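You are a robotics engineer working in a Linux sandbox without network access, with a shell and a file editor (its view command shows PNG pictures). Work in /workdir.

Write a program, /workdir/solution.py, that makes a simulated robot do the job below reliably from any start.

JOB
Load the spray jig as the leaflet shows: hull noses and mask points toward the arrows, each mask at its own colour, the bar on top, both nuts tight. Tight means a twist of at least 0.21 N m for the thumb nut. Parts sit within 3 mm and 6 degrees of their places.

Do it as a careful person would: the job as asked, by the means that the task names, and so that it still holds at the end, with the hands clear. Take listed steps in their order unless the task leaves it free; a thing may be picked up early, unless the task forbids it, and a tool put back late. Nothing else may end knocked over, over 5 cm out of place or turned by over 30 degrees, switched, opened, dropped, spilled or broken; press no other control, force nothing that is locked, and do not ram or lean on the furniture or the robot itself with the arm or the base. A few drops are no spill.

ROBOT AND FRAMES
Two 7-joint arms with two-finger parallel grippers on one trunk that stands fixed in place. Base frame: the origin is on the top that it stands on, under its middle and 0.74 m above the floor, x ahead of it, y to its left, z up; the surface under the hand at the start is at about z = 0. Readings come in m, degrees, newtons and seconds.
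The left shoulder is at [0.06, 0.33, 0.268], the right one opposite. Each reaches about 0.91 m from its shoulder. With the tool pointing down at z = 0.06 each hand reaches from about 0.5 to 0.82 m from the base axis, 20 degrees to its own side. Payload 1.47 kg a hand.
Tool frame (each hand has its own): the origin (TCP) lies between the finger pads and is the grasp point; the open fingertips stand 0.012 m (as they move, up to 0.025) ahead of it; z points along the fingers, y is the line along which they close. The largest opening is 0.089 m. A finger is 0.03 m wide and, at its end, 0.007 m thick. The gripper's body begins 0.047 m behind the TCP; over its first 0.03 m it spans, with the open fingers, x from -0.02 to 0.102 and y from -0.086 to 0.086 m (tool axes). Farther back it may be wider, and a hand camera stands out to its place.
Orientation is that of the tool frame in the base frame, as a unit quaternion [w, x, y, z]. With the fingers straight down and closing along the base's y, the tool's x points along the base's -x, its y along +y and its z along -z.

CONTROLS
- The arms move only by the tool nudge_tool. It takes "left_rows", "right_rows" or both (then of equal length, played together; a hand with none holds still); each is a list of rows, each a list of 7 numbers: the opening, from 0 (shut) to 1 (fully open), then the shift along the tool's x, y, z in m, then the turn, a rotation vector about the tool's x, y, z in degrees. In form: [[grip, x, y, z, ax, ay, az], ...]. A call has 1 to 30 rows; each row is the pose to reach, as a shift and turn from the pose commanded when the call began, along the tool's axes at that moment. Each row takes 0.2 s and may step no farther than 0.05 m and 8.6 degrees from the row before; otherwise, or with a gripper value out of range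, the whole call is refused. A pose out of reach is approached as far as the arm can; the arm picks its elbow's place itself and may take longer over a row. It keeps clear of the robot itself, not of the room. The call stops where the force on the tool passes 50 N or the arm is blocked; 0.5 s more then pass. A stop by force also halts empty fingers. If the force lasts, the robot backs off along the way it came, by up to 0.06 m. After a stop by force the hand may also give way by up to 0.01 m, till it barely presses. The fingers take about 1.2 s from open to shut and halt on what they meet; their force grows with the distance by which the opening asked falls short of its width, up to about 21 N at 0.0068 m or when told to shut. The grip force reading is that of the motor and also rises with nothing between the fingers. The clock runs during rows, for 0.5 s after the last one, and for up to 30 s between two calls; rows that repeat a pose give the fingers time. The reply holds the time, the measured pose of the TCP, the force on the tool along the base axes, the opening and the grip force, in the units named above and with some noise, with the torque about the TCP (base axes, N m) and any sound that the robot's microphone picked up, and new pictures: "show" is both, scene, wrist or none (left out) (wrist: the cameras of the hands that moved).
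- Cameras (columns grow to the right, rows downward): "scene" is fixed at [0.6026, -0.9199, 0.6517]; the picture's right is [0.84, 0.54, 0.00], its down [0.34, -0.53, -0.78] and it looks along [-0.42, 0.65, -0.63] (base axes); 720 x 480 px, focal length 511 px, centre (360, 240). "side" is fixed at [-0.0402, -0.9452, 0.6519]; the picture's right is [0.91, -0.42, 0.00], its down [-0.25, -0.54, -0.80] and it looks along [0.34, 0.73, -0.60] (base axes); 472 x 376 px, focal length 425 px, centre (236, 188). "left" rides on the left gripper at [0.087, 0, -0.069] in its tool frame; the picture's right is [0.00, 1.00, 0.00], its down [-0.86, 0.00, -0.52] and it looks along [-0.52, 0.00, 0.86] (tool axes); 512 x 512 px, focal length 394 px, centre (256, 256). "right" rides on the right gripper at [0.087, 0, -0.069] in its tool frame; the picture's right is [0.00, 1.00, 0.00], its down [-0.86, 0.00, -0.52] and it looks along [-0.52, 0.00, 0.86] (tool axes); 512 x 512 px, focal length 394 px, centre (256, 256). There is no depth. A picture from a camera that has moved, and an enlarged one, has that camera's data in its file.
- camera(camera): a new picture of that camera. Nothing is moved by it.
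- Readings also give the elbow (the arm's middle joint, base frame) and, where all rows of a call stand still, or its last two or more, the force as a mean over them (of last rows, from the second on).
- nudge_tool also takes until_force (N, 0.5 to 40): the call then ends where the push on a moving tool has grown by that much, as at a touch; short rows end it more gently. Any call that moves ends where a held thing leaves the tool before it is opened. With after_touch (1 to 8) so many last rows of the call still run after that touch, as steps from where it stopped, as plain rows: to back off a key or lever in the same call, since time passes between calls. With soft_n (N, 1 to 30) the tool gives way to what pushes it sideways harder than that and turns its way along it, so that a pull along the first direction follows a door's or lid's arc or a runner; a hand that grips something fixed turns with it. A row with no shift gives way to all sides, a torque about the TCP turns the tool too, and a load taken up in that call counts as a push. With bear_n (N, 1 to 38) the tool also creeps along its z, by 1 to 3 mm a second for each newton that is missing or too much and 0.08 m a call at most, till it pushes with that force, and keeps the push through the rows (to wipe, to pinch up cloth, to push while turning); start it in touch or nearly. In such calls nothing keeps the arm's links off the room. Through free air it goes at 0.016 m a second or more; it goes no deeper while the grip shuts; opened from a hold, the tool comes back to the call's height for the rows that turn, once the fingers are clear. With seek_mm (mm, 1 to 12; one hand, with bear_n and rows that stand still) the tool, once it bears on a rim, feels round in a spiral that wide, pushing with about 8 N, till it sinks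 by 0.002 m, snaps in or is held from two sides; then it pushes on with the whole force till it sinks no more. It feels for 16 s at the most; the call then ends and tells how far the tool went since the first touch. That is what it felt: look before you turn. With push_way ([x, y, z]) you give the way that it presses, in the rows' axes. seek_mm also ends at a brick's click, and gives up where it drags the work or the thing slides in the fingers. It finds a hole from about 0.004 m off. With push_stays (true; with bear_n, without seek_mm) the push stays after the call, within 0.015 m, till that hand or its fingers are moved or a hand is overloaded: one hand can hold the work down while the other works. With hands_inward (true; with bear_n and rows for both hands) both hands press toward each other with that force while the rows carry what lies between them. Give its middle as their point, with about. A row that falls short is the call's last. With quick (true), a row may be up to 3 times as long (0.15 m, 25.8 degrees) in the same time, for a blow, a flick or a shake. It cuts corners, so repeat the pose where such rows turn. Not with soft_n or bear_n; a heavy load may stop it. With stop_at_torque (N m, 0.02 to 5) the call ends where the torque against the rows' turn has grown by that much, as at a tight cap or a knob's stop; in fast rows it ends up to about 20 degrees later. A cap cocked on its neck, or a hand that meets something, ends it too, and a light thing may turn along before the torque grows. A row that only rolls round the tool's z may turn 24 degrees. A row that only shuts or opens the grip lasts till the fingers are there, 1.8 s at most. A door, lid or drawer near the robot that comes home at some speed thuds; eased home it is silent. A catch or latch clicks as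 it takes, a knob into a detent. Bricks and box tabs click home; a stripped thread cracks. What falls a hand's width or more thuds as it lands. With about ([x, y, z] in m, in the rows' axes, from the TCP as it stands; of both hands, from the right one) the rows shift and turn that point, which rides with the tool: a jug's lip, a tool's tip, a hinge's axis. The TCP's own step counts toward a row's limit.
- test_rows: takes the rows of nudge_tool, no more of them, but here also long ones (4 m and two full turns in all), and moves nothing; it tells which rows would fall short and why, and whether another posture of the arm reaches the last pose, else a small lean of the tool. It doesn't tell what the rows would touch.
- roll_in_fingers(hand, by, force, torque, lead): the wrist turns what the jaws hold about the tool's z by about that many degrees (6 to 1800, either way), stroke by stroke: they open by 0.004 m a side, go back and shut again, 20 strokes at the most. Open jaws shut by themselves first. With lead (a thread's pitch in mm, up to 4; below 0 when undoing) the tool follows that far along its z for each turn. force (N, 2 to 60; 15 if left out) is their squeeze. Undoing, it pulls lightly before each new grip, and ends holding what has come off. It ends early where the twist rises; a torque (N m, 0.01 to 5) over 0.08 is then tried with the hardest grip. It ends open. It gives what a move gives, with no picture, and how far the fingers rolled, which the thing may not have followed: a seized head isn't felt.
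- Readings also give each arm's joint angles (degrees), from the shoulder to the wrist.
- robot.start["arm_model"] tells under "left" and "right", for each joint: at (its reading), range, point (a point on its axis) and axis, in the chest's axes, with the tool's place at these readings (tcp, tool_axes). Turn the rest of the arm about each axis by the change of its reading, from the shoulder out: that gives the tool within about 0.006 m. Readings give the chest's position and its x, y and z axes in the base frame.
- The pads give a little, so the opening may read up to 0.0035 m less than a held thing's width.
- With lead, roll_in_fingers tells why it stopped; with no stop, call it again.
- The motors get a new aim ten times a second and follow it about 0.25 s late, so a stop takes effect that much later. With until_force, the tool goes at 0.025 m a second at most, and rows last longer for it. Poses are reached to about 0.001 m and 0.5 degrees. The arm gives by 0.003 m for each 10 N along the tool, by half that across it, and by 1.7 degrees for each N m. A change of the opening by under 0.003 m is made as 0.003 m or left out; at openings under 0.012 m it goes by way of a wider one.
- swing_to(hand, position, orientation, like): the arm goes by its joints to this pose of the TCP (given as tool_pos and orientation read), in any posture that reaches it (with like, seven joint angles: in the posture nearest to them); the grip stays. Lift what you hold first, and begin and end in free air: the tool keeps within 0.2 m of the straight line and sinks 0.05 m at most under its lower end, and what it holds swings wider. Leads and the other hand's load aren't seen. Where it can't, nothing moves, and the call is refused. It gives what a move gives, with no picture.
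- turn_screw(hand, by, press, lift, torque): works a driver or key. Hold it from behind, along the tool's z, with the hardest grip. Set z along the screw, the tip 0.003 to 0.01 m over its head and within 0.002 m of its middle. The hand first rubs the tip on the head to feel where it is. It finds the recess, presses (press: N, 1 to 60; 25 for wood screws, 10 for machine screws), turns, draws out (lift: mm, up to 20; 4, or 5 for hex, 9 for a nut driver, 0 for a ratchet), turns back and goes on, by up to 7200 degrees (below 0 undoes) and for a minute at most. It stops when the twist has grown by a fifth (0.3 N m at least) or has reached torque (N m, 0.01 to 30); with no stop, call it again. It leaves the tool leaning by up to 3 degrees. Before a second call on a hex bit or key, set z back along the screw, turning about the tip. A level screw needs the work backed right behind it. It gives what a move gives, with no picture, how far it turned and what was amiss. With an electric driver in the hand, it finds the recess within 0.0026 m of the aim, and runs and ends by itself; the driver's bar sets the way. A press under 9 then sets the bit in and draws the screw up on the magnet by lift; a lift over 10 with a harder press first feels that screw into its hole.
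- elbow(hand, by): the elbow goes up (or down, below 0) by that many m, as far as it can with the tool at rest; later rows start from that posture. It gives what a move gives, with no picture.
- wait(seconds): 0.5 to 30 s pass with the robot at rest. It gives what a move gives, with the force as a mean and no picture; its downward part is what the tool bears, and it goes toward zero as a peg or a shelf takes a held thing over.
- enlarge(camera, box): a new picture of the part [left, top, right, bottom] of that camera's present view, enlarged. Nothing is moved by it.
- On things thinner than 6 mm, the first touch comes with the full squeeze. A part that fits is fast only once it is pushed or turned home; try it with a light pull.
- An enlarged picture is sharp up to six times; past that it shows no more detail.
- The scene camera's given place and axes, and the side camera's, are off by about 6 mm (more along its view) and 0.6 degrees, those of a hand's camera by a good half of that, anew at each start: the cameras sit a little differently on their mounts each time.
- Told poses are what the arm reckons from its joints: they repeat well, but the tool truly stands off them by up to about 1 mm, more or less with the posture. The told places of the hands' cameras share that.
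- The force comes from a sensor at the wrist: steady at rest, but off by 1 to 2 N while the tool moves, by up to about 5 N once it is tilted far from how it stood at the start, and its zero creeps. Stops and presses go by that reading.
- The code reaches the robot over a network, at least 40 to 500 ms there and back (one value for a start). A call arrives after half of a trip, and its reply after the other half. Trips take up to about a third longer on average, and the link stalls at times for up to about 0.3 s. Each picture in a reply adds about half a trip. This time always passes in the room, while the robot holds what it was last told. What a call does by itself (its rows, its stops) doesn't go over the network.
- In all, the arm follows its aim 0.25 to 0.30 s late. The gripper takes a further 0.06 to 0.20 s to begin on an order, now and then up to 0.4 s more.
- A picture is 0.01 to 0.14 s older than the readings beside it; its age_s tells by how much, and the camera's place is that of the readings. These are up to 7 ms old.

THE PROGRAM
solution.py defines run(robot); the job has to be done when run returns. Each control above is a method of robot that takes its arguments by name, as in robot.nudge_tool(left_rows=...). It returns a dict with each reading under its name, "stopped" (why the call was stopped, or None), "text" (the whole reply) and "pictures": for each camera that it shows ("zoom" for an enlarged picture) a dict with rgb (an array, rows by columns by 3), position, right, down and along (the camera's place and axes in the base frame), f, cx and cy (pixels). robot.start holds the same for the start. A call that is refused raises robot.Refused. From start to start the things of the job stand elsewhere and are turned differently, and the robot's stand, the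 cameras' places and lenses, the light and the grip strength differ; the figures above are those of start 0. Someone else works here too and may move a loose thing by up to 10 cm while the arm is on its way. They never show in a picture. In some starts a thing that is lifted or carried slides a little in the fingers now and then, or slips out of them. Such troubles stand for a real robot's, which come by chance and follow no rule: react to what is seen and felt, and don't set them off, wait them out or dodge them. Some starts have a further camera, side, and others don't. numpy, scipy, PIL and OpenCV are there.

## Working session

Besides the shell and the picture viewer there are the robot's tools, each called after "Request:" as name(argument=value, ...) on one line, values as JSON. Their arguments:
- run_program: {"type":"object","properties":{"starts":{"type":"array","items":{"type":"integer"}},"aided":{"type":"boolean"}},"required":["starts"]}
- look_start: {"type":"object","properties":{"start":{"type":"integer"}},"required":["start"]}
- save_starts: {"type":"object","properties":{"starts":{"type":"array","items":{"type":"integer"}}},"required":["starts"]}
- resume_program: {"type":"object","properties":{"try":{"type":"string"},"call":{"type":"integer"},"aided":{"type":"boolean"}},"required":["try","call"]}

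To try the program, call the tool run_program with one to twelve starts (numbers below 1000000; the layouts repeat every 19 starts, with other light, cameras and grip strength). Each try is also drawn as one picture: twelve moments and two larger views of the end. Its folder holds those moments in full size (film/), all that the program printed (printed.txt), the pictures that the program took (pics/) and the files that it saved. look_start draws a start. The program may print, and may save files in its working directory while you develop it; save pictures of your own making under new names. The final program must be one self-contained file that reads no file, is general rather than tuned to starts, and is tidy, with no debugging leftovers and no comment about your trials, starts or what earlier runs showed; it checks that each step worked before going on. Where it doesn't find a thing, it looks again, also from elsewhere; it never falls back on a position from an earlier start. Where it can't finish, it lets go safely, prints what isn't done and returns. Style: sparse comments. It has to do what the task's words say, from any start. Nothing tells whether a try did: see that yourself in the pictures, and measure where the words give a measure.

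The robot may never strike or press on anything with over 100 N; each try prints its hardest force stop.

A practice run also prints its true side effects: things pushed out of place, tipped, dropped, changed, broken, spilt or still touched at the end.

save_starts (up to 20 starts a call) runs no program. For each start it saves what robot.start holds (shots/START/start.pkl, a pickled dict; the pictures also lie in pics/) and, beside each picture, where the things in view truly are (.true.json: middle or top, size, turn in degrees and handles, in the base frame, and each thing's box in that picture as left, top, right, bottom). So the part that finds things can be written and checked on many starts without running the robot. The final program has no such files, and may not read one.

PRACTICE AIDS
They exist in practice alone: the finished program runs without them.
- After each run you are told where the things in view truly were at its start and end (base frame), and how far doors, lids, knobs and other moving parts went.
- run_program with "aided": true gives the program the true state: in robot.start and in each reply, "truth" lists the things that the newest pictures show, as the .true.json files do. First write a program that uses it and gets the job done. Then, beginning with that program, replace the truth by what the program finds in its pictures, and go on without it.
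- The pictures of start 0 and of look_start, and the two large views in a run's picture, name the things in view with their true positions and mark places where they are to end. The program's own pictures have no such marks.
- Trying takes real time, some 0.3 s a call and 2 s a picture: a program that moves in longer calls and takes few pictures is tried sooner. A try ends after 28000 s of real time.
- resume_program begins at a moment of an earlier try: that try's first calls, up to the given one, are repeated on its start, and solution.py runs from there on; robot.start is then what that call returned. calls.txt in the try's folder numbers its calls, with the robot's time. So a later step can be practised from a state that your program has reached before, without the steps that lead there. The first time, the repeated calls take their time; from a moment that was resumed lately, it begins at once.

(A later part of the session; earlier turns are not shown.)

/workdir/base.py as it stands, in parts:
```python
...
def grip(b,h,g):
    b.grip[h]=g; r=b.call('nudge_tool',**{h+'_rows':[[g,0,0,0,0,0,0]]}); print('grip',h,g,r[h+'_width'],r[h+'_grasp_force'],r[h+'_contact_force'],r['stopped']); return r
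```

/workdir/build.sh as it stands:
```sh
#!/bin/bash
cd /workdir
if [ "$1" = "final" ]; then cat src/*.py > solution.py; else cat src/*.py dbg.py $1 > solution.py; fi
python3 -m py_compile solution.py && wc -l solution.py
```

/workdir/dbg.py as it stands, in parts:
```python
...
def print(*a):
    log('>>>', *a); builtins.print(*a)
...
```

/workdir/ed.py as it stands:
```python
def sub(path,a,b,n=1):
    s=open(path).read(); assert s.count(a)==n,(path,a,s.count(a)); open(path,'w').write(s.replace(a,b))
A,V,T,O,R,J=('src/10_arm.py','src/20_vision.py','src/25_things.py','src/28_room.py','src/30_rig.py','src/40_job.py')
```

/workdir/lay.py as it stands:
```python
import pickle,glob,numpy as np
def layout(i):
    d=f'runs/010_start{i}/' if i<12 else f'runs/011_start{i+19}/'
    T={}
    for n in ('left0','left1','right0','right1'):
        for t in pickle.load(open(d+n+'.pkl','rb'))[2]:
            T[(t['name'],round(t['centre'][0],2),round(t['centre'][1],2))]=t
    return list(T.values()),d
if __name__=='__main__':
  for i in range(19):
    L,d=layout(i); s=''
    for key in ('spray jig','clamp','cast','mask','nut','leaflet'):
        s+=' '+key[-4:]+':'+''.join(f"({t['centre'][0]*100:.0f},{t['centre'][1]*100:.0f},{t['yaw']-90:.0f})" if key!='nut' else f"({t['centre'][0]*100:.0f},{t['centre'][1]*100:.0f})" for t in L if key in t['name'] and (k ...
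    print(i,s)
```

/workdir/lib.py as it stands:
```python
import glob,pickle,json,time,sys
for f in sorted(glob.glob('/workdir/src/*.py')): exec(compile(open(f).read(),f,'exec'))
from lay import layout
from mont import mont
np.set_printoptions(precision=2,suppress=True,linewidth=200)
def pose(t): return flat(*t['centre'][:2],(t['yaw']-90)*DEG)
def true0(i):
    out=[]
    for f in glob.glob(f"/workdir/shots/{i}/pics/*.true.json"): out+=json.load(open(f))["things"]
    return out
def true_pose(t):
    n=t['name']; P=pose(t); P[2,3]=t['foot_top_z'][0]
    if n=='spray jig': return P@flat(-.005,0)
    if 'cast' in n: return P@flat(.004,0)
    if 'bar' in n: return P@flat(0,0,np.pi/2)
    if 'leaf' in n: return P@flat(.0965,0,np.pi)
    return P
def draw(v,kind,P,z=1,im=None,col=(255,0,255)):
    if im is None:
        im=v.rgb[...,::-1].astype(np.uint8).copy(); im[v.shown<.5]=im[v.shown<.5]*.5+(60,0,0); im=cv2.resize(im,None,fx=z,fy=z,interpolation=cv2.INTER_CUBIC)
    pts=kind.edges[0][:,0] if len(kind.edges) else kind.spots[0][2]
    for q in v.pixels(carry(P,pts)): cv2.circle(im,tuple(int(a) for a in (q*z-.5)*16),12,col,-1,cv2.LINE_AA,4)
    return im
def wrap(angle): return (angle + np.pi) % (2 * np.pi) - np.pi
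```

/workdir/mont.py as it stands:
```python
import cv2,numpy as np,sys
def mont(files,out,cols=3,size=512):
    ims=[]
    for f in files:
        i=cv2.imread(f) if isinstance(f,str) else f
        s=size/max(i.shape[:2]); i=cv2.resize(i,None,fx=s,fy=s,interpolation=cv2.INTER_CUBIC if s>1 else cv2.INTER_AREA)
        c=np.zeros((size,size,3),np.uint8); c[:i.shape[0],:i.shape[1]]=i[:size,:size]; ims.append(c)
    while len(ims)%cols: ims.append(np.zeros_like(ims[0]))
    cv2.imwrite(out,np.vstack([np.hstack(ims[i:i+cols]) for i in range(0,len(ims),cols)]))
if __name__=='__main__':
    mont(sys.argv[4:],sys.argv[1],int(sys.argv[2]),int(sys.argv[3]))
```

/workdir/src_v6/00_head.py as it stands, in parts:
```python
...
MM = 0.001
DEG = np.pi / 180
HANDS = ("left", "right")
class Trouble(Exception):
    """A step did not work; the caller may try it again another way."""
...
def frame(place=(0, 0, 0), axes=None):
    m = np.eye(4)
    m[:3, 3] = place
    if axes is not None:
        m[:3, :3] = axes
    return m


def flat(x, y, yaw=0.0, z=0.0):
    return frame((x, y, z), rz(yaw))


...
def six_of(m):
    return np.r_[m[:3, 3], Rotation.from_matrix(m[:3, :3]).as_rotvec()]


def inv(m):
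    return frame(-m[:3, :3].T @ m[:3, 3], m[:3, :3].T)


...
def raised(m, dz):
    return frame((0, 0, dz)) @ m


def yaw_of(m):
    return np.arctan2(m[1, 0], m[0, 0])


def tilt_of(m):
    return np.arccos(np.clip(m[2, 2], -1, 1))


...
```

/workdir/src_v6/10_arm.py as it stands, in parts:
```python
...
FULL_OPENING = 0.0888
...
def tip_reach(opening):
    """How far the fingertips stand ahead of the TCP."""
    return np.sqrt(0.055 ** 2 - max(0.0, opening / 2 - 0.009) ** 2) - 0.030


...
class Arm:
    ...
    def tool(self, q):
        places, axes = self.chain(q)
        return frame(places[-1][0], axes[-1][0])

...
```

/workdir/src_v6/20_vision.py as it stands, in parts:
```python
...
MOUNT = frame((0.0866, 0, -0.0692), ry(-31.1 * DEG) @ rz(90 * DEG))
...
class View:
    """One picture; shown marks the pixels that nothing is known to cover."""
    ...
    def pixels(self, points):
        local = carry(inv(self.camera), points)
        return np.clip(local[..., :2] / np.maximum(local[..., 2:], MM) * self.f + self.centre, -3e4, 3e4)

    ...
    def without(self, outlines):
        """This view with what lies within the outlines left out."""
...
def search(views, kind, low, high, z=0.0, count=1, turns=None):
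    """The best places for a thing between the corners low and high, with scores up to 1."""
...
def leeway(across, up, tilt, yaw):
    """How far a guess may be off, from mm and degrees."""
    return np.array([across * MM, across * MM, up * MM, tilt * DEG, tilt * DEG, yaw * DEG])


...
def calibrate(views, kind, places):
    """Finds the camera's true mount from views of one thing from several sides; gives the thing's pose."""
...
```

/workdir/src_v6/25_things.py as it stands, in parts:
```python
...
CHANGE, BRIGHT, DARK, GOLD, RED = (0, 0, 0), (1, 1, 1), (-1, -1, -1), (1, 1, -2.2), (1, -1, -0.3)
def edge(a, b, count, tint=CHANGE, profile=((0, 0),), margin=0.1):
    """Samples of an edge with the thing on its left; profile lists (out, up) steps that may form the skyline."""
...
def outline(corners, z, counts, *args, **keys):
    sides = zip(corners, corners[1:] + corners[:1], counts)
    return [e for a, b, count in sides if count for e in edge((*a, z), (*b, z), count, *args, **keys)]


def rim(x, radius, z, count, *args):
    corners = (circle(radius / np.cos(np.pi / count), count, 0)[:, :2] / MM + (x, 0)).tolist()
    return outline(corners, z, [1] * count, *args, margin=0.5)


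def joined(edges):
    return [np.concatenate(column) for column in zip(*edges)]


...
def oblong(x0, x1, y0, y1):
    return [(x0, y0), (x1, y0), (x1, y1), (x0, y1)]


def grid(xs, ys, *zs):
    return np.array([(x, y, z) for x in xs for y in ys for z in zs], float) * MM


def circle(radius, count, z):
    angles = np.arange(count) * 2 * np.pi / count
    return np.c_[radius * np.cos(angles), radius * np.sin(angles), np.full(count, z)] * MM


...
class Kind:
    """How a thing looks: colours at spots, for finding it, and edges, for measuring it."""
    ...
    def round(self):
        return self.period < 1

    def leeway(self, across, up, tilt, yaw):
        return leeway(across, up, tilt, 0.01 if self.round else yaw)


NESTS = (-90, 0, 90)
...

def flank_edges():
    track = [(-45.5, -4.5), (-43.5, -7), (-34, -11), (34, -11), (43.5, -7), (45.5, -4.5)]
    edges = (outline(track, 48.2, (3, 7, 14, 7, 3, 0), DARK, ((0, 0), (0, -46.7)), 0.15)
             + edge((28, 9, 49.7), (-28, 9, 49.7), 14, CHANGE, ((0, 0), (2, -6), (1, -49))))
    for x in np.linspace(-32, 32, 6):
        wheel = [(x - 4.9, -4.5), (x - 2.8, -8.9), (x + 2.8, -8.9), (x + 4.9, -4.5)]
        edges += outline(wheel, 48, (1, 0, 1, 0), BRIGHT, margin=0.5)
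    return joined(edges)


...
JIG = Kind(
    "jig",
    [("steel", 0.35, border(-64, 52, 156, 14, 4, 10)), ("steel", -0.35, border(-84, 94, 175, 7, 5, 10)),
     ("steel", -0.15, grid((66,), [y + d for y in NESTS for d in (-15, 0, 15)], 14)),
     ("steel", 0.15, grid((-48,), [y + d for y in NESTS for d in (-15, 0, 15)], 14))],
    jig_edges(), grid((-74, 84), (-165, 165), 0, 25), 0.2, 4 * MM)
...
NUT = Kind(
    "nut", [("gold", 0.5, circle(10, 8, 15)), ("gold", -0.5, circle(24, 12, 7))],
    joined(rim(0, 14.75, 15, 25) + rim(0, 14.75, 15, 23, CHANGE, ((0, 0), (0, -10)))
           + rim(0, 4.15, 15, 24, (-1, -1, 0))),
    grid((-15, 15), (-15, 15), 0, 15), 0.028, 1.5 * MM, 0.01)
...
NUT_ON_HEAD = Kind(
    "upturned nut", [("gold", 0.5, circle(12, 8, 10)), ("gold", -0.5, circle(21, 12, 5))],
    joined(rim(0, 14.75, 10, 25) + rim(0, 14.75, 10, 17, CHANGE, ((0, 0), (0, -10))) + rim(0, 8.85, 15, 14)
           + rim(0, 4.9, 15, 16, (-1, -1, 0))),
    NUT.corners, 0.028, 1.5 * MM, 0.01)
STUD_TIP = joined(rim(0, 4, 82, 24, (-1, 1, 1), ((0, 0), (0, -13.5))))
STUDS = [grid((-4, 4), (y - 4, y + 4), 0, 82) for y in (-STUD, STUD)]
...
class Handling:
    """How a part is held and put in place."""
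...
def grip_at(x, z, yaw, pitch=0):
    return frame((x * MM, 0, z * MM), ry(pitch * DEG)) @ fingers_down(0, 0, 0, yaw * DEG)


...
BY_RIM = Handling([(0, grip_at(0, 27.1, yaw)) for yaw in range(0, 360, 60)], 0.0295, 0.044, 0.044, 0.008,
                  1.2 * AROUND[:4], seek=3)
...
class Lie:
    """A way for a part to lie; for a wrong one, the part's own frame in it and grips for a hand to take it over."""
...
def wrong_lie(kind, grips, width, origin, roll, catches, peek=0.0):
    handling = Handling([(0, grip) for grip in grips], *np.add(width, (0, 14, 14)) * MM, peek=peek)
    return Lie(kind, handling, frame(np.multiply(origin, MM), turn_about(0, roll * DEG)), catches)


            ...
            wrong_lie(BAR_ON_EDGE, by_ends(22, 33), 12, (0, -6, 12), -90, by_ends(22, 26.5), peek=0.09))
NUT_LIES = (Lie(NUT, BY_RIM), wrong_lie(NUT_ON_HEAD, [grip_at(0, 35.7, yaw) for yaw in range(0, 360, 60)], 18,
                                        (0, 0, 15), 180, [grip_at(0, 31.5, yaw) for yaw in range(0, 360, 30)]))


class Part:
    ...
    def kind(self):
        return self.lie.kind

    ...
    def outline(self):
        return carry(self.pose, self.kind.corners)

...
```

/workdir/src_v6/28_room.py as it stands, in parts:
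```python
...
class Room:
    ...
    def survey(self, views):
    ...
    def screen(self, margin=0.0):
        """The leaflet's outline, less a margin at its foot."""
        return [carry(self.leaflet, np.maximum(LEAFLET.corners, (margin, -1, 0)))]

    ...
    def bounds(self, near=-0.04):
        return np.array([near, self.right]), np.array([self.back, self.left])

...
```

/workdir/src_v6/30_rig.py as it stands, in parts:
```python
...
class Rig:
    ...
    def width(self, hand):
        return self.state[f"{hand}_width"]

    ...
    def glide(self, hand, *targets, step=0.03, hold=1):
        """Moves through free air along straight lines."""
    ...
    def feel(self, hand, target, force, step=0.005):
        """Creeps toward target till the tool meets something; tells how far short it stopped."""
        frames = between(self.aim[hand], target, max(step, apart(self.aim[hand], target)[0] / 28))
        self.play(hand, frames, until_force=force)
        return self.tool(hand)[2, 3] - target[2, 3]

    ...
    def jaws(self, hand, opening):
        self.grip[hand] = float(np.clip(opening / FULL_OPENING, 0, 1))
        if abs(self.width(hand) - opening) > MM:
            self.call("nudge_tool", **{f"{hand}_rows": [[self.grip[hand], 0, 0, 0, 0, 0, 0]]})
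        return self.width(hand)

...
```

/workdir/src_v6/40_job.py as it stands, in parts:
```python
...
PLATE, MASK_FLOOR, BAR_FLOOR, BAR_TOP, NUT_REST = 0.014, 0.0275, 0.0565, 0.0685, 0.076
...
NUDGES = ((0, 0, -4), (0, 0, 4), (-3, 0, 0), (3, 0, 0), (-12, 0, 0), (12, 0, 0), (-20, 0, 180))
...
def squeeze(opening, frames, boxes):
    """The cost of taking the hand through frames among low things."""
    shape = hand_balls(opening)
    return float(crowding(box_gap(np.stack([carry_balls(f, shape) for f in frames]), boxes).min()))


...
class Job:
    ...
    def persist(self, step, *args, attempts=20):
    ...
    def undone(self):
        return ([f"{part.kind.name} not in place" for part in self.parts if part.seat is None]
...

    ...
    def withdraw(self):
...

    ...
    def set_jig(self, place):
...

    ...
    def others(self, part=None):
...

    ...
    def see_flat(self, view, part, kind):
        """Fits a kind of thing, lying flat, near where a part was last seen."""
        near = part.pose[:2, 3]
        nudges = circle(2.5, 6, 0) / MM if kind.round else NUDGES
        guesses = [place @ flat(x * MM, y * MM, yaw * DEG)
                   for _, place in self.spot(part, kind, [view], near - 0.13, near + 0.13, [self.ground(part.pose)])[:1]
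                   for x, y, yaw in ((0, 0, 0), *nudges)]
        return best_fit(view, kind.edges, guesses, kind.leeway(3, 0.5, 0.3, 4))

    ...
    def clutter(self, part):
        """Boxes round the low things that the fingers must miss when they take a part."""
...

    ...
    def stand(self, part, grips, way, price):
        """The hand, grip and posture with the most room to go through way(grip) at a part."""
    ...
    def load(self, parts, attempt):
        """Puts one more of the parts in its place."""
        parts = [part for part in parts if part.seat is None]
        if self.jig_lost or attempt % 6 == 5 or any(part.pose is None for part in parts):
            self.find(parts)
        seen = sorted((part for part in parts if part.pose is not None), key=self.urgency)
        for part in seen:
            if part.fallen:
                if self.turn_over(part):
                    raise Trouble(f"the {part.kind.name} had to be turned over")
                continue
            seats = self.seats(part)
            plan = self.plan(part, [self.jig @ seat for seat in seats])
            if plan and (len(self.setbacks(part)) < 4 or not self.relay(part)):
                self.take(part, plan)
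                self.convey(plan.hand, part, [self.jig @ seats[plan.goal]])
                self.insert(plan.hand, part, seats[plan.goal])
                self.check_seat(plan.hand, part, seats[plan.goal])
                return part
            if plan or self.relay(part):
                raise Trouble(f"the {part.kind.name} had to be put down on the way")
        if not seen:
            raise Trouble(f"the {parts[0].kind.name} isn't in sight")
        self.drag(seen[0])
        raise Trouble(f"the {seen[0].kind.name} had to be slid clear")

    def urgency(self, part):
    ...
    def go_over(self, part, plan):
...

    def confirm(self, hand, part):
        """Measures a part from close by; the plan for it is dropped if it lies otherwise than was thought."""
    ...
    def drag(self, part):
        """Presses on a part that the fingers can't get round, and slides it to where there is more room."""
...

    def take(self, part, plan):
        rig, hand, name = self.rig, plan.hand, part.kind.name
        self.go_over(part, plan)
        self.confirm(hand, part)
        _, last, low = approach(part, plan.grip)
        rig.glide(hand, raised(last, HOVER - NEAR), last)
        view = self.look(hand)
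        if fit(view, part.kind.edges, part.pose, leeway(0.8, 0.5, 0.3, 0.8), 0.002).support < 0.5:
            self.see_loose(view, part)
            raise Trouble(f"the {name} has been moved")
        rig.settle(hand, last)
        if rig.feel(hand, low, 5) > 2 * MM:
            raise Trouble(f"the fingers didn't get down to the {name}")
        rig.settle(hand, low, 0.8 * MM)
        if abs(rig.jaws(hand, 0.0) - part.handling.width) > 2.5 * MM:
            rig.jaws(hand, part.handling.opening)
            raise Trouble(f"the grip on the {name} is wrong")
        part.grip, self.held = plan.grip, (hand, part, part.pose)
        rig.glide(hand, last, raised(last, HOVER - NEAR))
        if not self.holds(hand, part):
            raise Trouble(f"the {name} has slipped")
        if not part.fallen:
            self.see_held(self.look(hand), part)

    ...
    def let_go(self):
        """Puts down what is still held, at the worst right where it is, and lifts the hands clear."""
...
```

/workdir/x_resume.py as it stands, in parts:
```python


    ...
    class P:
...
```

View /workdir/v/m219.png

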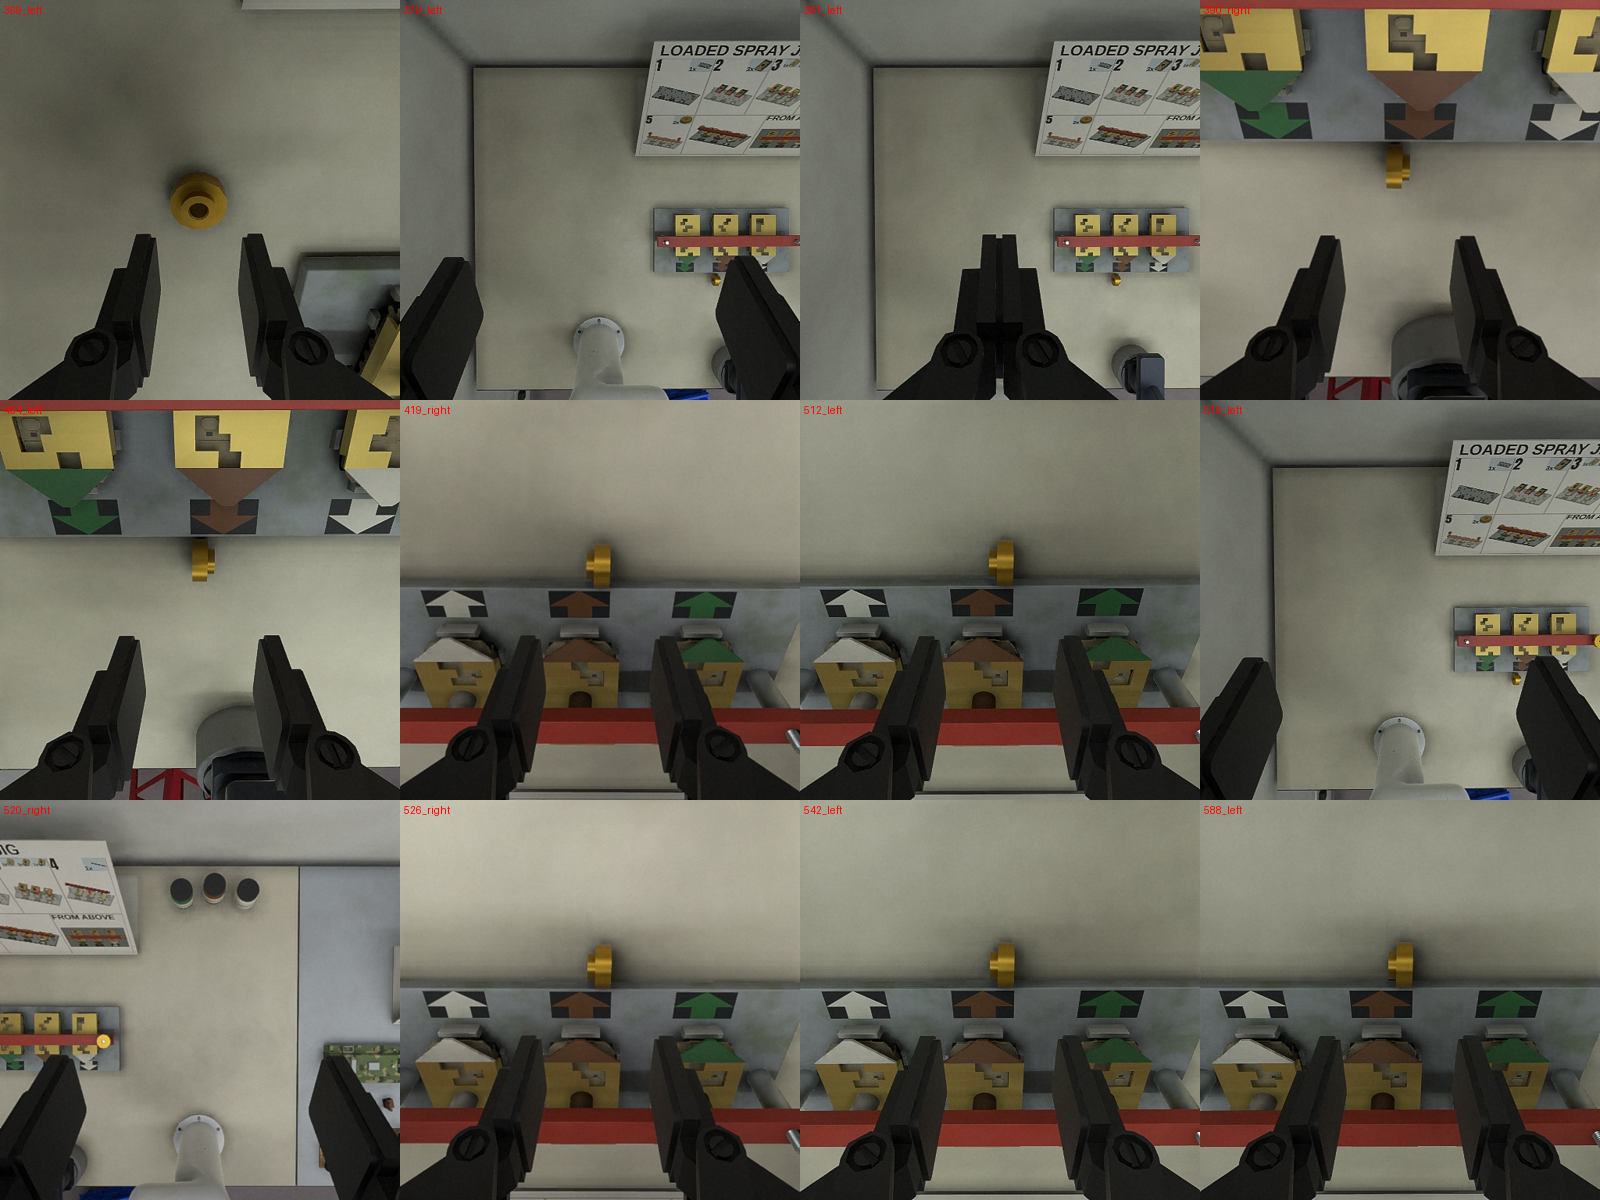

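```bash
cd /workdir; export OMP_NUM_THREADS=1 OPENBLAS_NUM_THREADS=1; ls runs/059_start219/pics | grep png | head -24 | tr '\n' ' '; echo; sed -n '325,365p' runs/059_start219/calls.txt | tr '\n' ';'; cat >> x_resume.py <<'EOF'

def pic_view(job, path, opening):
    import json
    from PIL import Image
    pic = json.load(open(path[:-4] + '.json')); pic['rgb'] = np.array(Image.open(path).convert('RGB'))
    hand = path[:-4].rsplit('_', 1)[1]
    cam = frame(pic['position'], Rotation.from_matrix(np.array([pic['right'], pic['down'], pic['along']]).T).as_matrix())
    return View(job.eyes[hand], pic, (cam @ inv(MOUNT))[:3, 3], opening)
def restore_pics(robot, run, live=True):
    """a job with all but the nuts in place, from the pictures of a final build's run"""
    first = pickle.load(open('/workdir/shots/0/start.pkl', 'rb'))
    class P:
        Refused = robot.Refused if live else Exception
        start = first
        def __getattr__(s, n): return getattr(robot, n)
    job = Job(P())
    if live:
        job.rig.state = robot.start
        job.rig.aim = {h: job.rig.tool(h) for h in HANDS}
        job.rig.grip = {h: min(1, job.rig.width(h) / FULL_OPENING) for h in HANDS}
    F = [f for f in sorted(_glob.glob('/workdir/runs/%s/pics/*.png' % run)) if not f.rsplit('/', 1)[1].startswith('000')]
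    over = [pic_view(job, f, o) for f, o in zip(F[:4], (FULL_OPENING, 0, FULL_OPENING, 0))]
    job.room.survey(over); job.set_jig(search([v.without(job.room.screen()) for v in over], JIG, *job.room.bounds())[0][1])
    for hand in HANDS:
        views = [pic_view(job, f, FULL_OPENING) for f in F[4:14] if f.endswith(hand + '.png')][:5]
        m, yaw = job.jig[:2, 3], yaw_of(job.jig)
        job.set_jig(calibrate(views, JIG, [search([v], JIG, m - .022, m + .022, turns=(yaw - .08, yaw + .08))[0][1] for v in views]))
    job.room.survey(over)
    for h, m, y in zip(job.hulls, job.masks.values(), NESTS): h.seat, m.seat = flat(0, y * MM, 0, PLATE), flat(0, y * MM, 0, MASK_FLOOR)
    job.bar.seat = flat(0, 0, np.pi / 2, BAR_FLOOR); job.set_jig(job.jig)
    return job
EOF
python3 - <<'EOF'
from ed import *
sub(T,'''def flank_edges():''','''def wheel_edges():
    """A nut on its rim, with its axis along y and its boss toward +y."""
    edges = []
    for radius, y, way, spans in ((14.75, -5, 1, ((-65, 65, 14),)), (14.75, 5, -1, ((-75, -42, 3), (42, 75, 3))),
                                  (8.85, 10, -1, ((-60, 60, 8),))):
        for first, last, count in spans:
            angles = np.linspace(first, last, count + 1)[::way] * DEG
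            arc = np.c_[radius * np.sin(angles), np.full(count + 1, y), 14.75 + radius * np.cos(angles)]
            for a, b in zip(arc, arc[1:]):
                edges += edge(a, b, 1, GOLD, ((0, 0), (0, 29.5 - a[2] - b[2])), 0.5)
    for radius, y0, y1, count in ((14.75, -5, 5, 6), (8.85, 5, 10, 2)):
        bulge = ((0, 0), (-0.1 * radius, 0.44 * radius), (-0.1 * radius, -0.44 * radius))
        edges += outline(oblong(-radius, radius, y0, y1), 14.75, (0, count, 0, count), GOLD, bulge, 0.25)
    return joined(edges)


def flank_edges():''')
sub(T,'''STUD_TIP =''','''NUT_ON_RIM = Kind(
    "nut on its rim",
    [("gold", 0.35, grid((-10, -4, 4, 10), (-1, 1), 15)), ("gold", 0.15, grid((-3, 3), (7,), 15)),
     ("gold", -0.3, grid((-21, 21), (-3, 3), 15)), ("gold", -0.2, grid((-11, 11), (-11, 13), 15))],
    wheel_edges(), grid((-15, 15), (-5, 10), 0, 30), 0.028, 1.5 * MM)
STUD_TIP =''')
sub(T,'''NUT_LIES = (Lie(NUT, BY_RIM), wrong_lie(NUT_ON_HEAD, [grip_at(0, 35.7, yaw) for yaw in range(0, 360, 60)], 18,
                                        (0, 0, 15), 180, [grip_at(0, 31.5, yaw) for yaw in range(0, 360, 30)]))''',
'''NUT_LIES = (Lie(NUT, BY_RIM),
            wrong_lie(NUT_ON_HEAD, [grip_at(0, 35.7, yaw) for yaw in range(0, 360, 60)], 18, (0, 0, 15), 180,
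                      [grip_at(0, 31.5, yaw) for yaw in range(0, 360, 30)]),
            Lie(NUT_ON_RIM, Handling([], 0.015, 0.044, 0.044)))''')
EOF
cat > t63.py <<'EOF'
from lib import *
exec(open('x_resume.py').read())
job=restore_pics(None,'059_start219',False); print(job.jig[:3,3], six_of(job.eyes['left'].error)/MM)
nut=job.nuts[0]; ims=[]
for n in '369_left 390_right 404_left 419_right 512_left 526_right 542_left 556_right 571_left 588_left 622_left 654_left'.split():
    v=pic_view(job,f'runs/059_start219/pics/{n}.png',.044)
    nut.pose=flat(.216,.043) if n!='369_left' else flat(*v.tool[:2,3]); nut.lie=nut.lies[0]; t=time.time()
    fits=[job.see_flat(v,nut,l.kind) for l in nut.lies]
    print(n,[round(f.support,2) for f in fits],round(time.time()-t,1),end=' ')
    f=fits[2]
    if f.pose is None: print(); continue
    print(f.pose[:3,3]/MM,yaw_of(f.pose)/DEG,tilt_of(f.pose)/DEG)
    c=v.pixels(f.pose[:3,3]+(0,0,.015)).astype(int); im=draw(v,NUT_ON_RIM,f.pose,4); ims.append(im[max(0,c[1]-50)*4:(c[1]+50)*4,(c[0]-50)*4:(c[0]+50)*4])
while len(ims)%4: ims.append(ims[0]*0)
cv2.imwrite('v/rim.png',np.vstack([np.hstack(ims[i:i+4]) for i in range(0,len(ims),4)]))
EOF
python3 t63.py
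```

```text
000_left.png 000_right.png 000_scene.png 000_side.png 006_left.png 009_left.png 010_right.png 012_right.png 016_left.png 019_left.png 021_left.png 024_left.png 030_left.png 039_right.png 041_right.png 044_right.png 046_right.png 050_right.png 057_left.png 059_left.png 070_left.png 073_left.png 074_right.png 076_right.png 
325 510.5 s nudge_tool;326 512.3 s nudge_tool;327 513.1 s nudge_tool;328 514.2 s nudge_tool;329 516.5 s nudge_tool;330 517.5 s nudge_tool;331 518.9 s nudge_tool;332 520.7 s nudge_tool;333 521.5 s nudge_tool;334 524.8 s swing_to;335 526.7 s swing_to;336 528.7 s nudge_tool;337 529.5 s nudge_tool;338 531.6 s nudge_tool;339 532.4 s nudge_tool;340 534.5 s nudge_tool;341 535.3 s nudge_tool;342 537.4 s nudge_tool;343 538.2 s nudge_tool;344 542.0 s nudge_tool;345 544.2 s swing_to;346 545.7 s swing_to;347 547.3 s nudge_tool;348 549.3 s swing_to;349 550.9 s swing_to;350 553.1 s nudge_tool;351 553.9 s nudge_tool;352 556.0 s nudge_tool;353 556.8 s nudge_tool;354 558.5 s nudge_tool;355 559.3 s nudge_tool;356 561.4 s nudge_tool;357 562.2 s nudge_tool;358 566.2 s nudge_tool;359 567.8 s swing_to;360 569.5 s swing_to;361 570.3 s nudge_tool;362 572.5 s swing_to;363 574.3 s swing_to;364 575.9 s nudge_tool;365 576.7 s nudge_tool;[0.32 0.03 0.  ] [-0.06  1.13  1.94  0.59  3.73  2.35]
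369_left [np.float64(0.47), np.float64(0.94), np.float64(0.25)] 0.2 [436.27 255.91  -0.04] -177.89680840300528 0.010402166251296674
390_right [np.float64(0.33), np.float64(0.35), np.float64(0.3)] 0.3 [221.34  45.78  -0.01] 157.46598705178116 0.006757583680476803
404_left [np.float64(0.4), np.float64(0.42), np.float64(0.32)] 0.3 [215.18  45.35  -0.04] 158.520903954341 0.0047359356718418314
419_right [np.float64(0.43), np.float64(0.44), np.float64(0.59)] 0.3 [217.67  46.4    0.01] 172.27012268422536 0.012024409629053287
512_left [np.float64(0.46), np.float64(0.39), np.float64(0.68)] 0.3 [214.97  46.02   0.02] 174.77376393582 0.017522347821715842
526_right [np.float64(0.35), np.float64(0.43), np.float64(0.36)] 0.3 [217.19  45.84   0.04] 168.4520403018326 0.007228676752342111
542_left [np.float64(0.4), np.float64(0.47), np.float64(0.66)] 0.3 [215.21  45.94   0.03] 173.83654423341545 0.017903593249921662
556_right [np.float64(0.38), np.float64(0.44), np.float64(0.5)] 0.3 [218.4   46.14  -0.02] 172.0185830699649 0.010438860479518449
571_left [np.float64(0.35), np.float64(0.33), np.float64(0.48)] 0.6 [215.15  45.5    0.04] 170.2016726699419 0.0009272017175687024
588_left [np.float64(0.4), np.float64(0.36), np.float64(0.89)] 0.6 [214.51  45.64  -0.03] 178.25242826439057 0.012481958426418027
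622_left [np.float64(0.36), np.float64(0.39), np.float64(0.3)] 0.6 [214.62  45.    -0.01] 158.16385134650557 7.897290852168028e-05
654_left [np.float64(0.28), np.float64(0.42), np.float64(0.82)] 0.6 [215.5   45.79  -0.05] 177.57601571368653 0.01629045003204473
```

```bash
cd /workdir; export OMP_NUM_THREADS=1 OPENBLAS_NUM_THREADS=1; python3 - <<'EOF'
from ed import *
sub(T,'''        return leeway(across, up, tilt, 0.01 if self.round else yaw)''','''        return leeway(across, up, tilt, 0.01 if self.round else yaw * max(1, 0.045 / self.corners[:, 0].max()))''')
sub(J,'''        nudges = circle(2.5, 6, 0) / MM if kind.round else NUDGES
''','''        nudges = circle(2.5, 6, 0) / MM if kind.round else TURNS if kind is NUT_ON_RIM else NUDGES
''')
sub(J,'''PINCH =''','''TURNS = [(0, y, yaw + turn) for y, yaw in ((0, 0), (3, 180)) for turn in (0, -15, 15, -30, 30)]
PINCH =''')
EOF
python3 t63.py
```

```text
[0.32 0.03 0.  ] [-0.06  1.13  1.94  0.59  3.73  2.35]
369_left [np.float64(0.47), np.float64(0.94), np.float64(0.34)] 0.4 [437.23 255.05  -0.06] 161.8363459102542 0.009543736323005867
390_right [np.float64(0.33), np.float64(0.35), np.float64(0.8)] 0.5 [218.38  46.93  -0.07] 178.00657235518696 0.015496048574274179
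404_left [np.float64(0.4), np.float64(0.42), np.float64(0.82)] 0.5 [214.95  45.74  -0.06] 179.4133590897664 0.008401190949549792
419_right [np.float64(0.43), np.float64(0.44), np.float64(0.82)] 0.5 [216.74  46.53  -0.04] 178.08318172927156 0.01107726318380545
512_left [np.float64(0.46), np.float64(0.39), np.float64(0.84)] 0.5 [214.19  46.15  -0.02] 178.91610344195442 0.012074205660524516
526_right [np.float64(0.35), np.float64(0.43), np.float64(0.8)] 0.3 [217.13  46.16  -0.02] 178.07731553687086 0.0049843145346227195
542_left [np.float64(0.4), np.float64(0.47), np.float64(0.95)] 0.2 [215.15  46.16  -0.03] 178.73849723868034 0.024588364842948282
556_right [np.float64(0.38), np.float64(0.44), np.float64(0.7)] 0.3 [217.28  45.97  -0.05] 179.53970656755533 0.0037931247211118457
571_left [np.float64(0.35), np.float64(0.33), np.float64(0.84)] 0.3 [214.93  45.3   -0.06] 179.0629427982974 0.013175452918559934
588_left [np.float64(0.4), np.float64(0.36), np.float64(0.91)] 0.3 [214.48  45.64  -0.02] 178.8344467929354 0.020136011471580537
622_left [np.float64(0.36), np.float64(0.39), np.float64(0.93)] 0.5 [214.66  45.24  -0.1 ] 179.22526317743302 0.005666003500248744
654_left [np.float64(0.28), np.float64(0.42), np.float64(0.8)] 0.5 [215.49  45.72  -0.08] 178.99366196642006 0.01065168662978376
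```

View /workdir/v/rim.png

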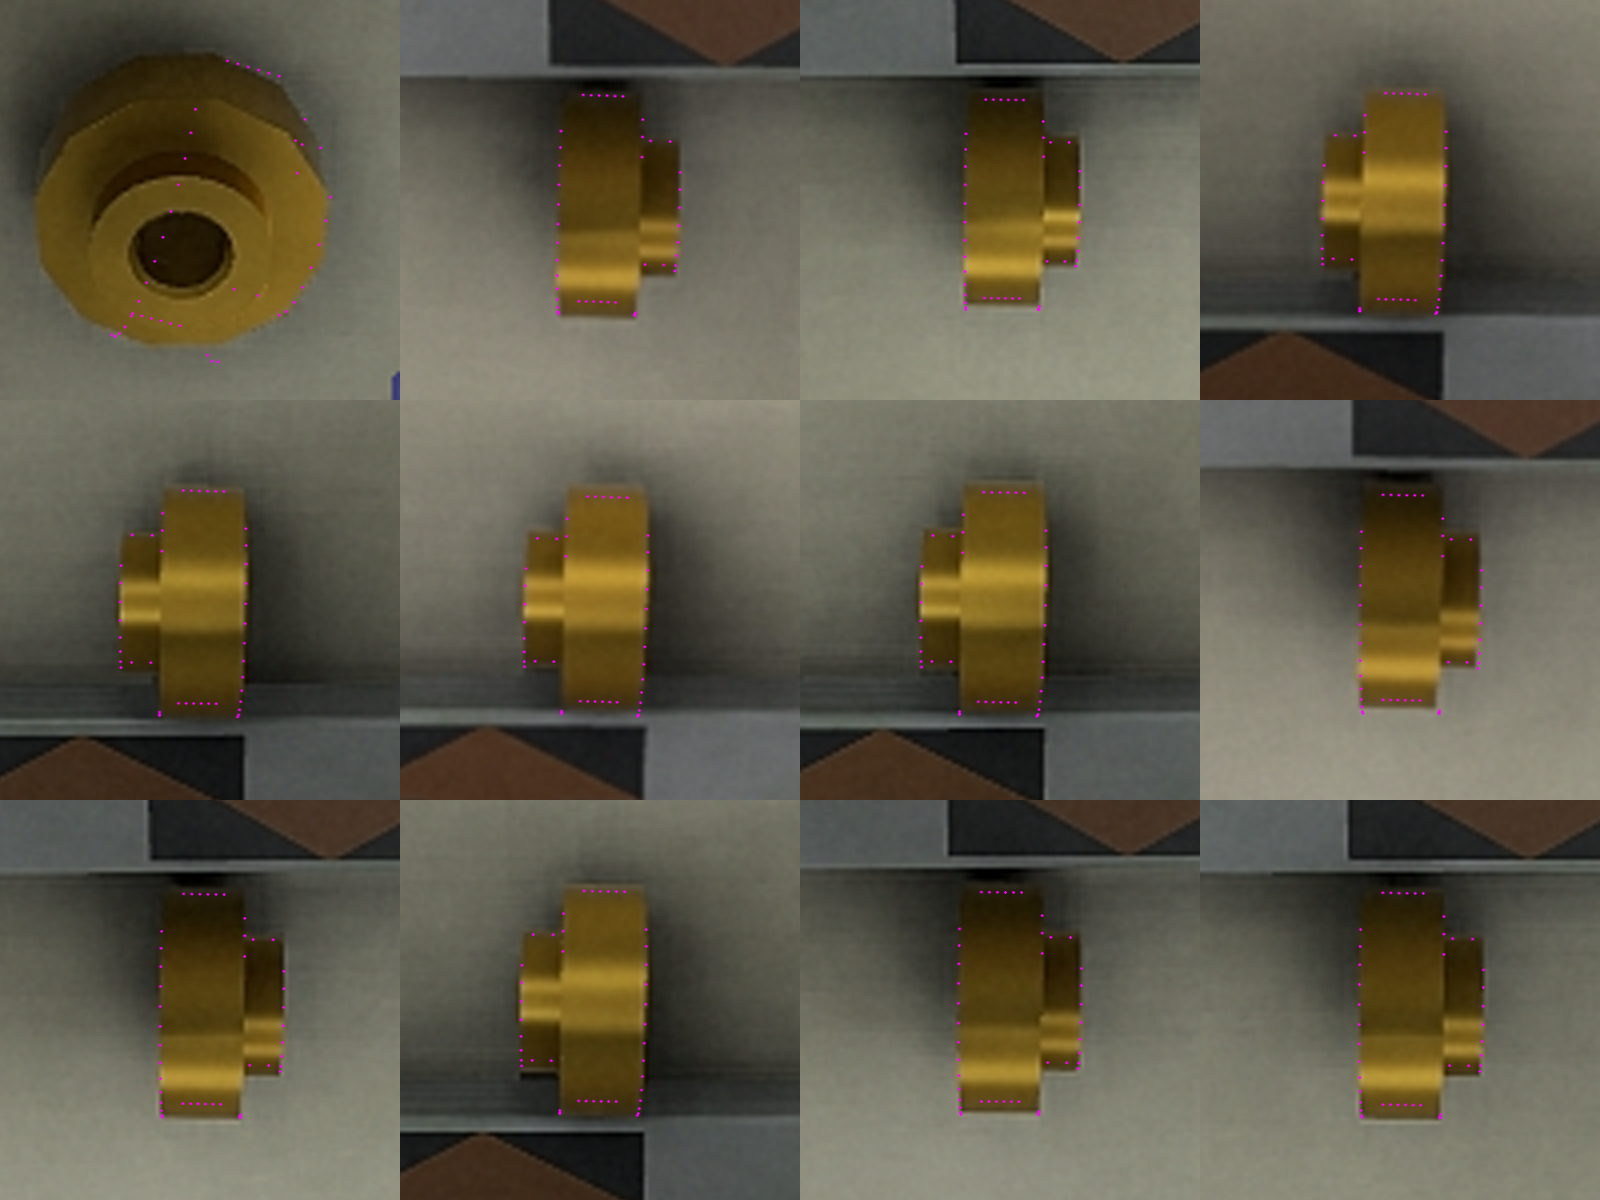

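```bash
cd /workdir; export OMP_NUM_THREADS=1 OPENBLAS_NUM_THREADS=1; python3 - <<'EOF'
from ed import *
sub(J,'''        self.drag(seen[0])
        raise Trouble(f"the {seen[0].kind.name} had to be slid clear")
''','''        if seen[0].kind is NUT_ON_RIM:
            self.topple(seen[0])
            raise Trouble("the nut had to be laid flat")
        self.drag(seen[0])
        raise Trouble(f"the {seen[0].kind.name} had to be slid clear")
''')
sub(J,'''    def take(self, part, plan):''','''    def topple(self, nut):
        """Pushes over a nut that stands on its rim, toward its boss if there is room."""
        def way(grip):
            start, end = nut.pose @ grip, nut.pose @ flat(0, -2 * grip[1, 3]) @ grip
            return [raised(start, 0.07), start, end, raised(end, 0.07)]

        def price(grip):
            return squeeze(0, way(grip), self.clutter(nut)) + 2 * (grip[1, 3] > 0) + abs(grip[0, 3]) / 0.01

        grips = [grip_at(x, 20 + tip_reach(0) / MM, yaw) for x in (0, -12, 12) for yaw in (0, 180)]
        plan = self.stand(nut, [flat(0, y * MM) @ grip for y in (-17, 22) for grip in grips], way, price)
        self.go_over(nut, plan)
        self.confirm(plan.hand, nut)
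        self.rig.jaws(plan.hand, 0.0)
        above, start, end, _ = way(plan.grip)
        self.rig.glide(plan.hand, above, raised(start, 0.02))
        for target in (start, end):
            self.rig.feel(plan.hand, target, 5)
        nut.lie, nut.pose = nut.lies[0], nut.pose @ flat(0, -plan.grip[1, 3])

    def take(self, part, plan):''')
EOF
cat > t64.py <<'EOF'
from lib import *
exec(open('x_resume.py').read())
job=restore_pics(None,'059_start219',False)
nut=job.nuts[0]; job.nuts[1].seat=flat(0,.148,0,BAR_TOP); job.set_jig(job.jig); print(job.nuts[1].pose[:3,3])
for names in ('516_left 518_left 520_right 522_right','379_left 381_left 383_right 385_right'):
    views=[pic_view(job,f'runs/059_start219/pics/{n}.png',o).without(job.room.screen(.02)) for n,o in zip(names.split(),(FULL_OPENING,0)*2)]
    alike=[o.outline() for o in job.others(nut) if o.kind.colour=='gold']
    views=[v.without(alike) for v in views]
    for l in nut.lies:
        t=time.time()
        for z in (0,PLATE): print(l.kind.name,z,[(round(s,2),(p[:2,3]/MM).round()) for s,p in search(views,l.kind,*job.room.bounds(),z,4)],round(time.time()-t,1))
EOF
python3 t64.py
cat > x1.py <<'EOF'
def run(robot):
    job = restore_pics(robot, '059_start219')
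    job.nuts[1].seat = flat(0, .148, 0, BAR_TOP); job.set_jig(job.jig); job.tight = [job.nuts[1]]
    try: job.persist(job.fasten, attempts=12)
    except Trouble as t: print(t)
    job.let_go(); job.withdraw(); print(job.undone())
EOF
cat x_resume.py x1.py > x2.py; ./build.sh x2.py
```

```text
[ 0.32 -0.12  0.07]
nut 0 [(0.9, array([215.,  43.])), (0.37, array([ 28., -32.])), (0.32, array([371.,  14.])), (0.33, array([371.,  49.]))] 1.1
nut 0.014 [(0.93, array([218.,  47.])), (0.37, array([ 35., -26.])), (0.33, array([373.,  98.])), (0.32, array([370., -37.]))] 2.0
upturned nut 0 [(0.61, array([214.,  41.])), (0.33, array([ 25., -34.])), (0.27, array([368., 109.])), (0.26, array([365., -46.]))] 0.5
upturned nut 0.014 [(0.7, array([220.,  44.])), (0.31, array([ 32., -28.])), (0.26, array([368., 101.])), (0.27, array([367., -38.]))] 1.1
nut on its rim 0 [(0.99, array([217.,  44.])), (0.45, array([ 28., -37.])), (0.4, array([373., 143.])), (0.4, array([371., -40.]))] 0.5
nut on its rim 0.014 [(0.97, array([218.,  49.])), (0.45, array([ 35., -29.])), (0.4, array([260., -85.])), (0.4, array([535., 238.]))] 1.0
nut 0 [(1.0, array([ 509., -227.])), (0.86, array([215.,  43.])), (0.37, array([ 29., -34.])), (0.33, array([370., -79.]))] 0.6
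nut 0.014 [(1.0, array([ 509., -229.])), (0.88, array([220.,  47.])), (0.37, array([ 37., -28.])), (0.33, array([371.,  98.]))] 1.1
upturned nut 0 [(0.99, array([ 511., -227.])), (0.62, array([215.,  40.])), (0.33, array([ 25., -34.])), (0.28, array([367., 109.]))] 0.7
upturned nut 0.014 [(0.99, array([ 509., -229.])), (0.71, array([220.,  46.])), (0.34, array([ 34., -31.])), (0.27, array([367., 101.]))] 1.2
nut on its rim 0 [(1.0, array([ 511., -227.])), (0.98, array([217.,  44.])), (0.45, array([ 29., -40.])), (0.4, array([371., -40.]))] 0.5
nut on its rim 0.014 [(1.0, array([ 509., -229.])), (0.98, array([220.,  47.])), (0.45, array([ 37., -32.])), (0.4, array([373., 146.]))] 1.0
2088 solution.py
```

Request:
resume_program(try="059_start219", call=456)

```text
start 219: the program ran to its end; ended at 1147 s after 87 calls; force stops 0; side effects: none; picture: runs/060_start219/film.png
truly, at the start (base frame, m): spray jig middle [0.312, 0.03, 0.041], turned -90.0 degrees; plain sand casting middle [0.352, 0.24, 0.011], turned 95.0 degrees; green spray mask middle [0.456, -0.343, 0.015], turned 129.0 degrees; plain sand casting middle [0.316, 0.338, 0.011], turned -139.0 degrees; brown spray mask middle [0.25, -0.197, 0.015], turned -102.0 degrees; plain sand casting middle [0.529, 0.376, 0.011], turned 111.0 degrees; white spray mask middle [0.299, -0.323, 0.015], turned 112.0 degrees; clamp bar middle [0.433, -0.033, 0.006], turned -94.0 degrees; thumb nut middle [0.465, 0.203, 0.008], turned 53.0 degrees; thumb nut middle [0.509, -0.229, 0.008], turned 105.0 degrees; spray jig leaflet middle [0.615, 0.03, 0.133], turned -90.0 degrees; green paint jar middle [0.656, -0.29, 0.036], turned -102.0 degrees; brown paint jar middle [0.668, -0.365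, 0.036], turned -88.0 degrees; white paint jar middle [0.656, -0.44, 0.036], turned -74.0 degrees
truly, at the end (base frame, m): spray jig middle [0.312, 0.03, 0.041], turned -90.0 degrees; plain sand casting middle [0.321, 0.12, 0.025], turned -90.0 degrees; green spray mask middle [0.317, 0.12, 0.042], turned -90.0 degrees; plain sand casting middle [0.321, 0.03, 0.025], turned -90.0 degrees; brown spray mask middle [0.318, 0.03, 0.042], turned -90.0 degrees; plain sand casting middle [0.321, -0.06, 0.025], turned -90.0 degrees; white spray mask middle [0.317, -0.059, 0.042], turned -89.0 degrees; clamp bar middle [0.317, 0.031, 0.063], turned -90.0 degrees; thumb nut middle [0.317, 0.178, 0.076], turned 59.0 degrees; thumb nut middle [0.317, -0.118, 0.076], turned 92.0 degrees
fasten: the nut on its rim lies otherwise than planned for
fasten: the nut on its rim lies otherwise than planned for
fasten: the nut had to be laid flat
fasten: the nut lies otherwise than planned for
[]
```

```bash
cd /workdir; cat runs/060_start219/log.txt | cut -c1-220
```

```text
#0 t=861 load  
#0 t=861 find  
#9 t=878 plan nut 
   #9 plan -> left 5.8 grip [ 0.   0.  27.1] yaw 0 goal 2 (0.7s)
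#9 t=878 take nut 
      v005 see_loose nut on its rim 0.84/25 moved [0.1 3.1 0. ] [  0.   -0.  178.9] 
>>> fasten: the nut on its rim lies otherwise than planned for
#13 t=887 load  
#13 t=887 turn_over nut on its rim 
#13 t=887 plan nut on its rim 
      v006 see_loose nut on its rim 0.86/41 moved [1.3 0.4 2.5] [ 2.6 -8.9  0.4] 
>>> fasten: the nut on its rim lies otherwise than planned for
#16 t=892 load  
#16 t=892 turn_over nut on its rim 
#16 t=892 plan nut on its rim 
      v007 see_loose nut on its rim 0.73/41 moved [-0.2 -0.4 -0.1] [-1.   0.3 -0.4] 
   #21 feel -> -0.5 mm (0.0s)
   #22 feel -> -0.0 mm (0.0s)
>>> fasten: the nut had to be laid flat
#23 t=903 load  
#23 t=903 plan nut 
   #23 plan -> left 5.6 grip [ 0.   0.  27.1] yaw 0 goal 0 (0.9s)
#23 t=903 take nut 
      v008 see_loose nut 0.99/19 moved [-0.7 13.4 -3.2] [-1.7  8.5 -0.1] 
>>> fasten: the nut lies otherwise than planned for
#27 t=912 load  
#27 t=912 plan nut 
   #27 plan -> left 5.2 grip [ 0.   0.  27.1] yaw 0 goal 0 (0.7s)
#27 t=912 take nut 
      v009 see_loose nut 0.97/19 moved [-0.3  0.1  0. ] [-0. -0. -0.] 
   #33 feel -> -0.0 mm (0.0s)
      v011 see_held nut 0.94/1 moved [ 0.1 -0.1 -0.5] [-0.   0.2  0. ] 
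#39 t=928 convey left nut 
#40 t=930 insert left nut 
      v012 see_held nut 0.98/1 moved [ 0. -0. -0.] [-0.  -0.2 -0. ] 
      v012 see_jig jig 1.00/2 moved [ 1.2  0.2 -0.1] [0.  0.  0.5] 
      v012 see_stud jig 0.75/15 moved [ 0.1  0.  -0. ] [0. 0. 0.] 
      v013 see_held nut 0.96/1 moved [ 0. -0.  0.] [-0. -0. -0.] 
   #48 t=939 nudge_tool: stopped in row 9 (left hand): touch
   #48 feel -> 3.8 mm (0.0s)
      v013 check_seat nut 0.00/0 moved [0. 0. 0.] [0. 0. 0.] 
#49 t=940 tighten nut 
      v014 see_jig jig 0.96/1 moved [-0.4 -0.   0.4] [ 0.  0. -0.] 
      v014 see_nut nut 0.99/2 moved [-0.2  0.1  0.1] [ 0.  0. -0.] 
   #55 feel -> -0.3 mm (0.0s)
   #57 t=984 roll_in_fingers: fingers rolled: 540.0 | strokes: 4
   #57 roll -> left [  59.  -24.  -30.  160.  -17.   42. -137.] right [  1. -25.  -0.  75.  -0. 100.   0.] (0.0s)
   #65 t=1028 roll_in_fingers: fingers rolled: 540.0 | strokes: 4
   #65 roll -> left [  58.  -24.  -30.  161.  -18.   41. -136.] right [  1. -25.  -0.  75.  -0. 100.   0.] (0.0s)
   #69 t=1067 roll_in_fingers: fingers rolled: 540.0 | strokes: 4
   #69 roll -> left [  58.  -24.  -30.  161.  -18.   40. -136.] right [  1. -25.  -0.  75.  -0. 100.   0.] (0.1s)
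   #77 t=1110 roll_in_fingers: fingers rolled: 540.0 | strokes: 4
   #77 roll -> left [  58.  -24.  -30.  162.  -18.   40. -136.] right [  1. -25.  -0.  75.  -0. 100.   0.] (0.0s)
   #81 t=1130 roll_in_fingers: fingers rolled: 10.0 | strokes: 2 | stopped: the twist at the wrist rose to the torque asked for
   #81 roll -> left [ 29. -20.   2. 162.   1.  39.  12.] right [  1. -25.  -0.  75.  -0. 100.   0.] (0.0s)
   #84 t=1142 roll_in_fingers: fingers rolled: 120.0 | strokes: 2
   #84 roll -> left [ 40. -21. -10. 162.  -6.  39. -85.] right [  1. -25.  -0.  75.  -0. 100.   0.] (0.0s)
      v015 see_jig jig 0.78/1 moved [0.1 0.1 0.1] [0. 0. 0.] 
      v015 see_nut nut 0.97/2 moved [ 0.2  0.  -7.1] [0. 0. 0.] 
>>> []
```

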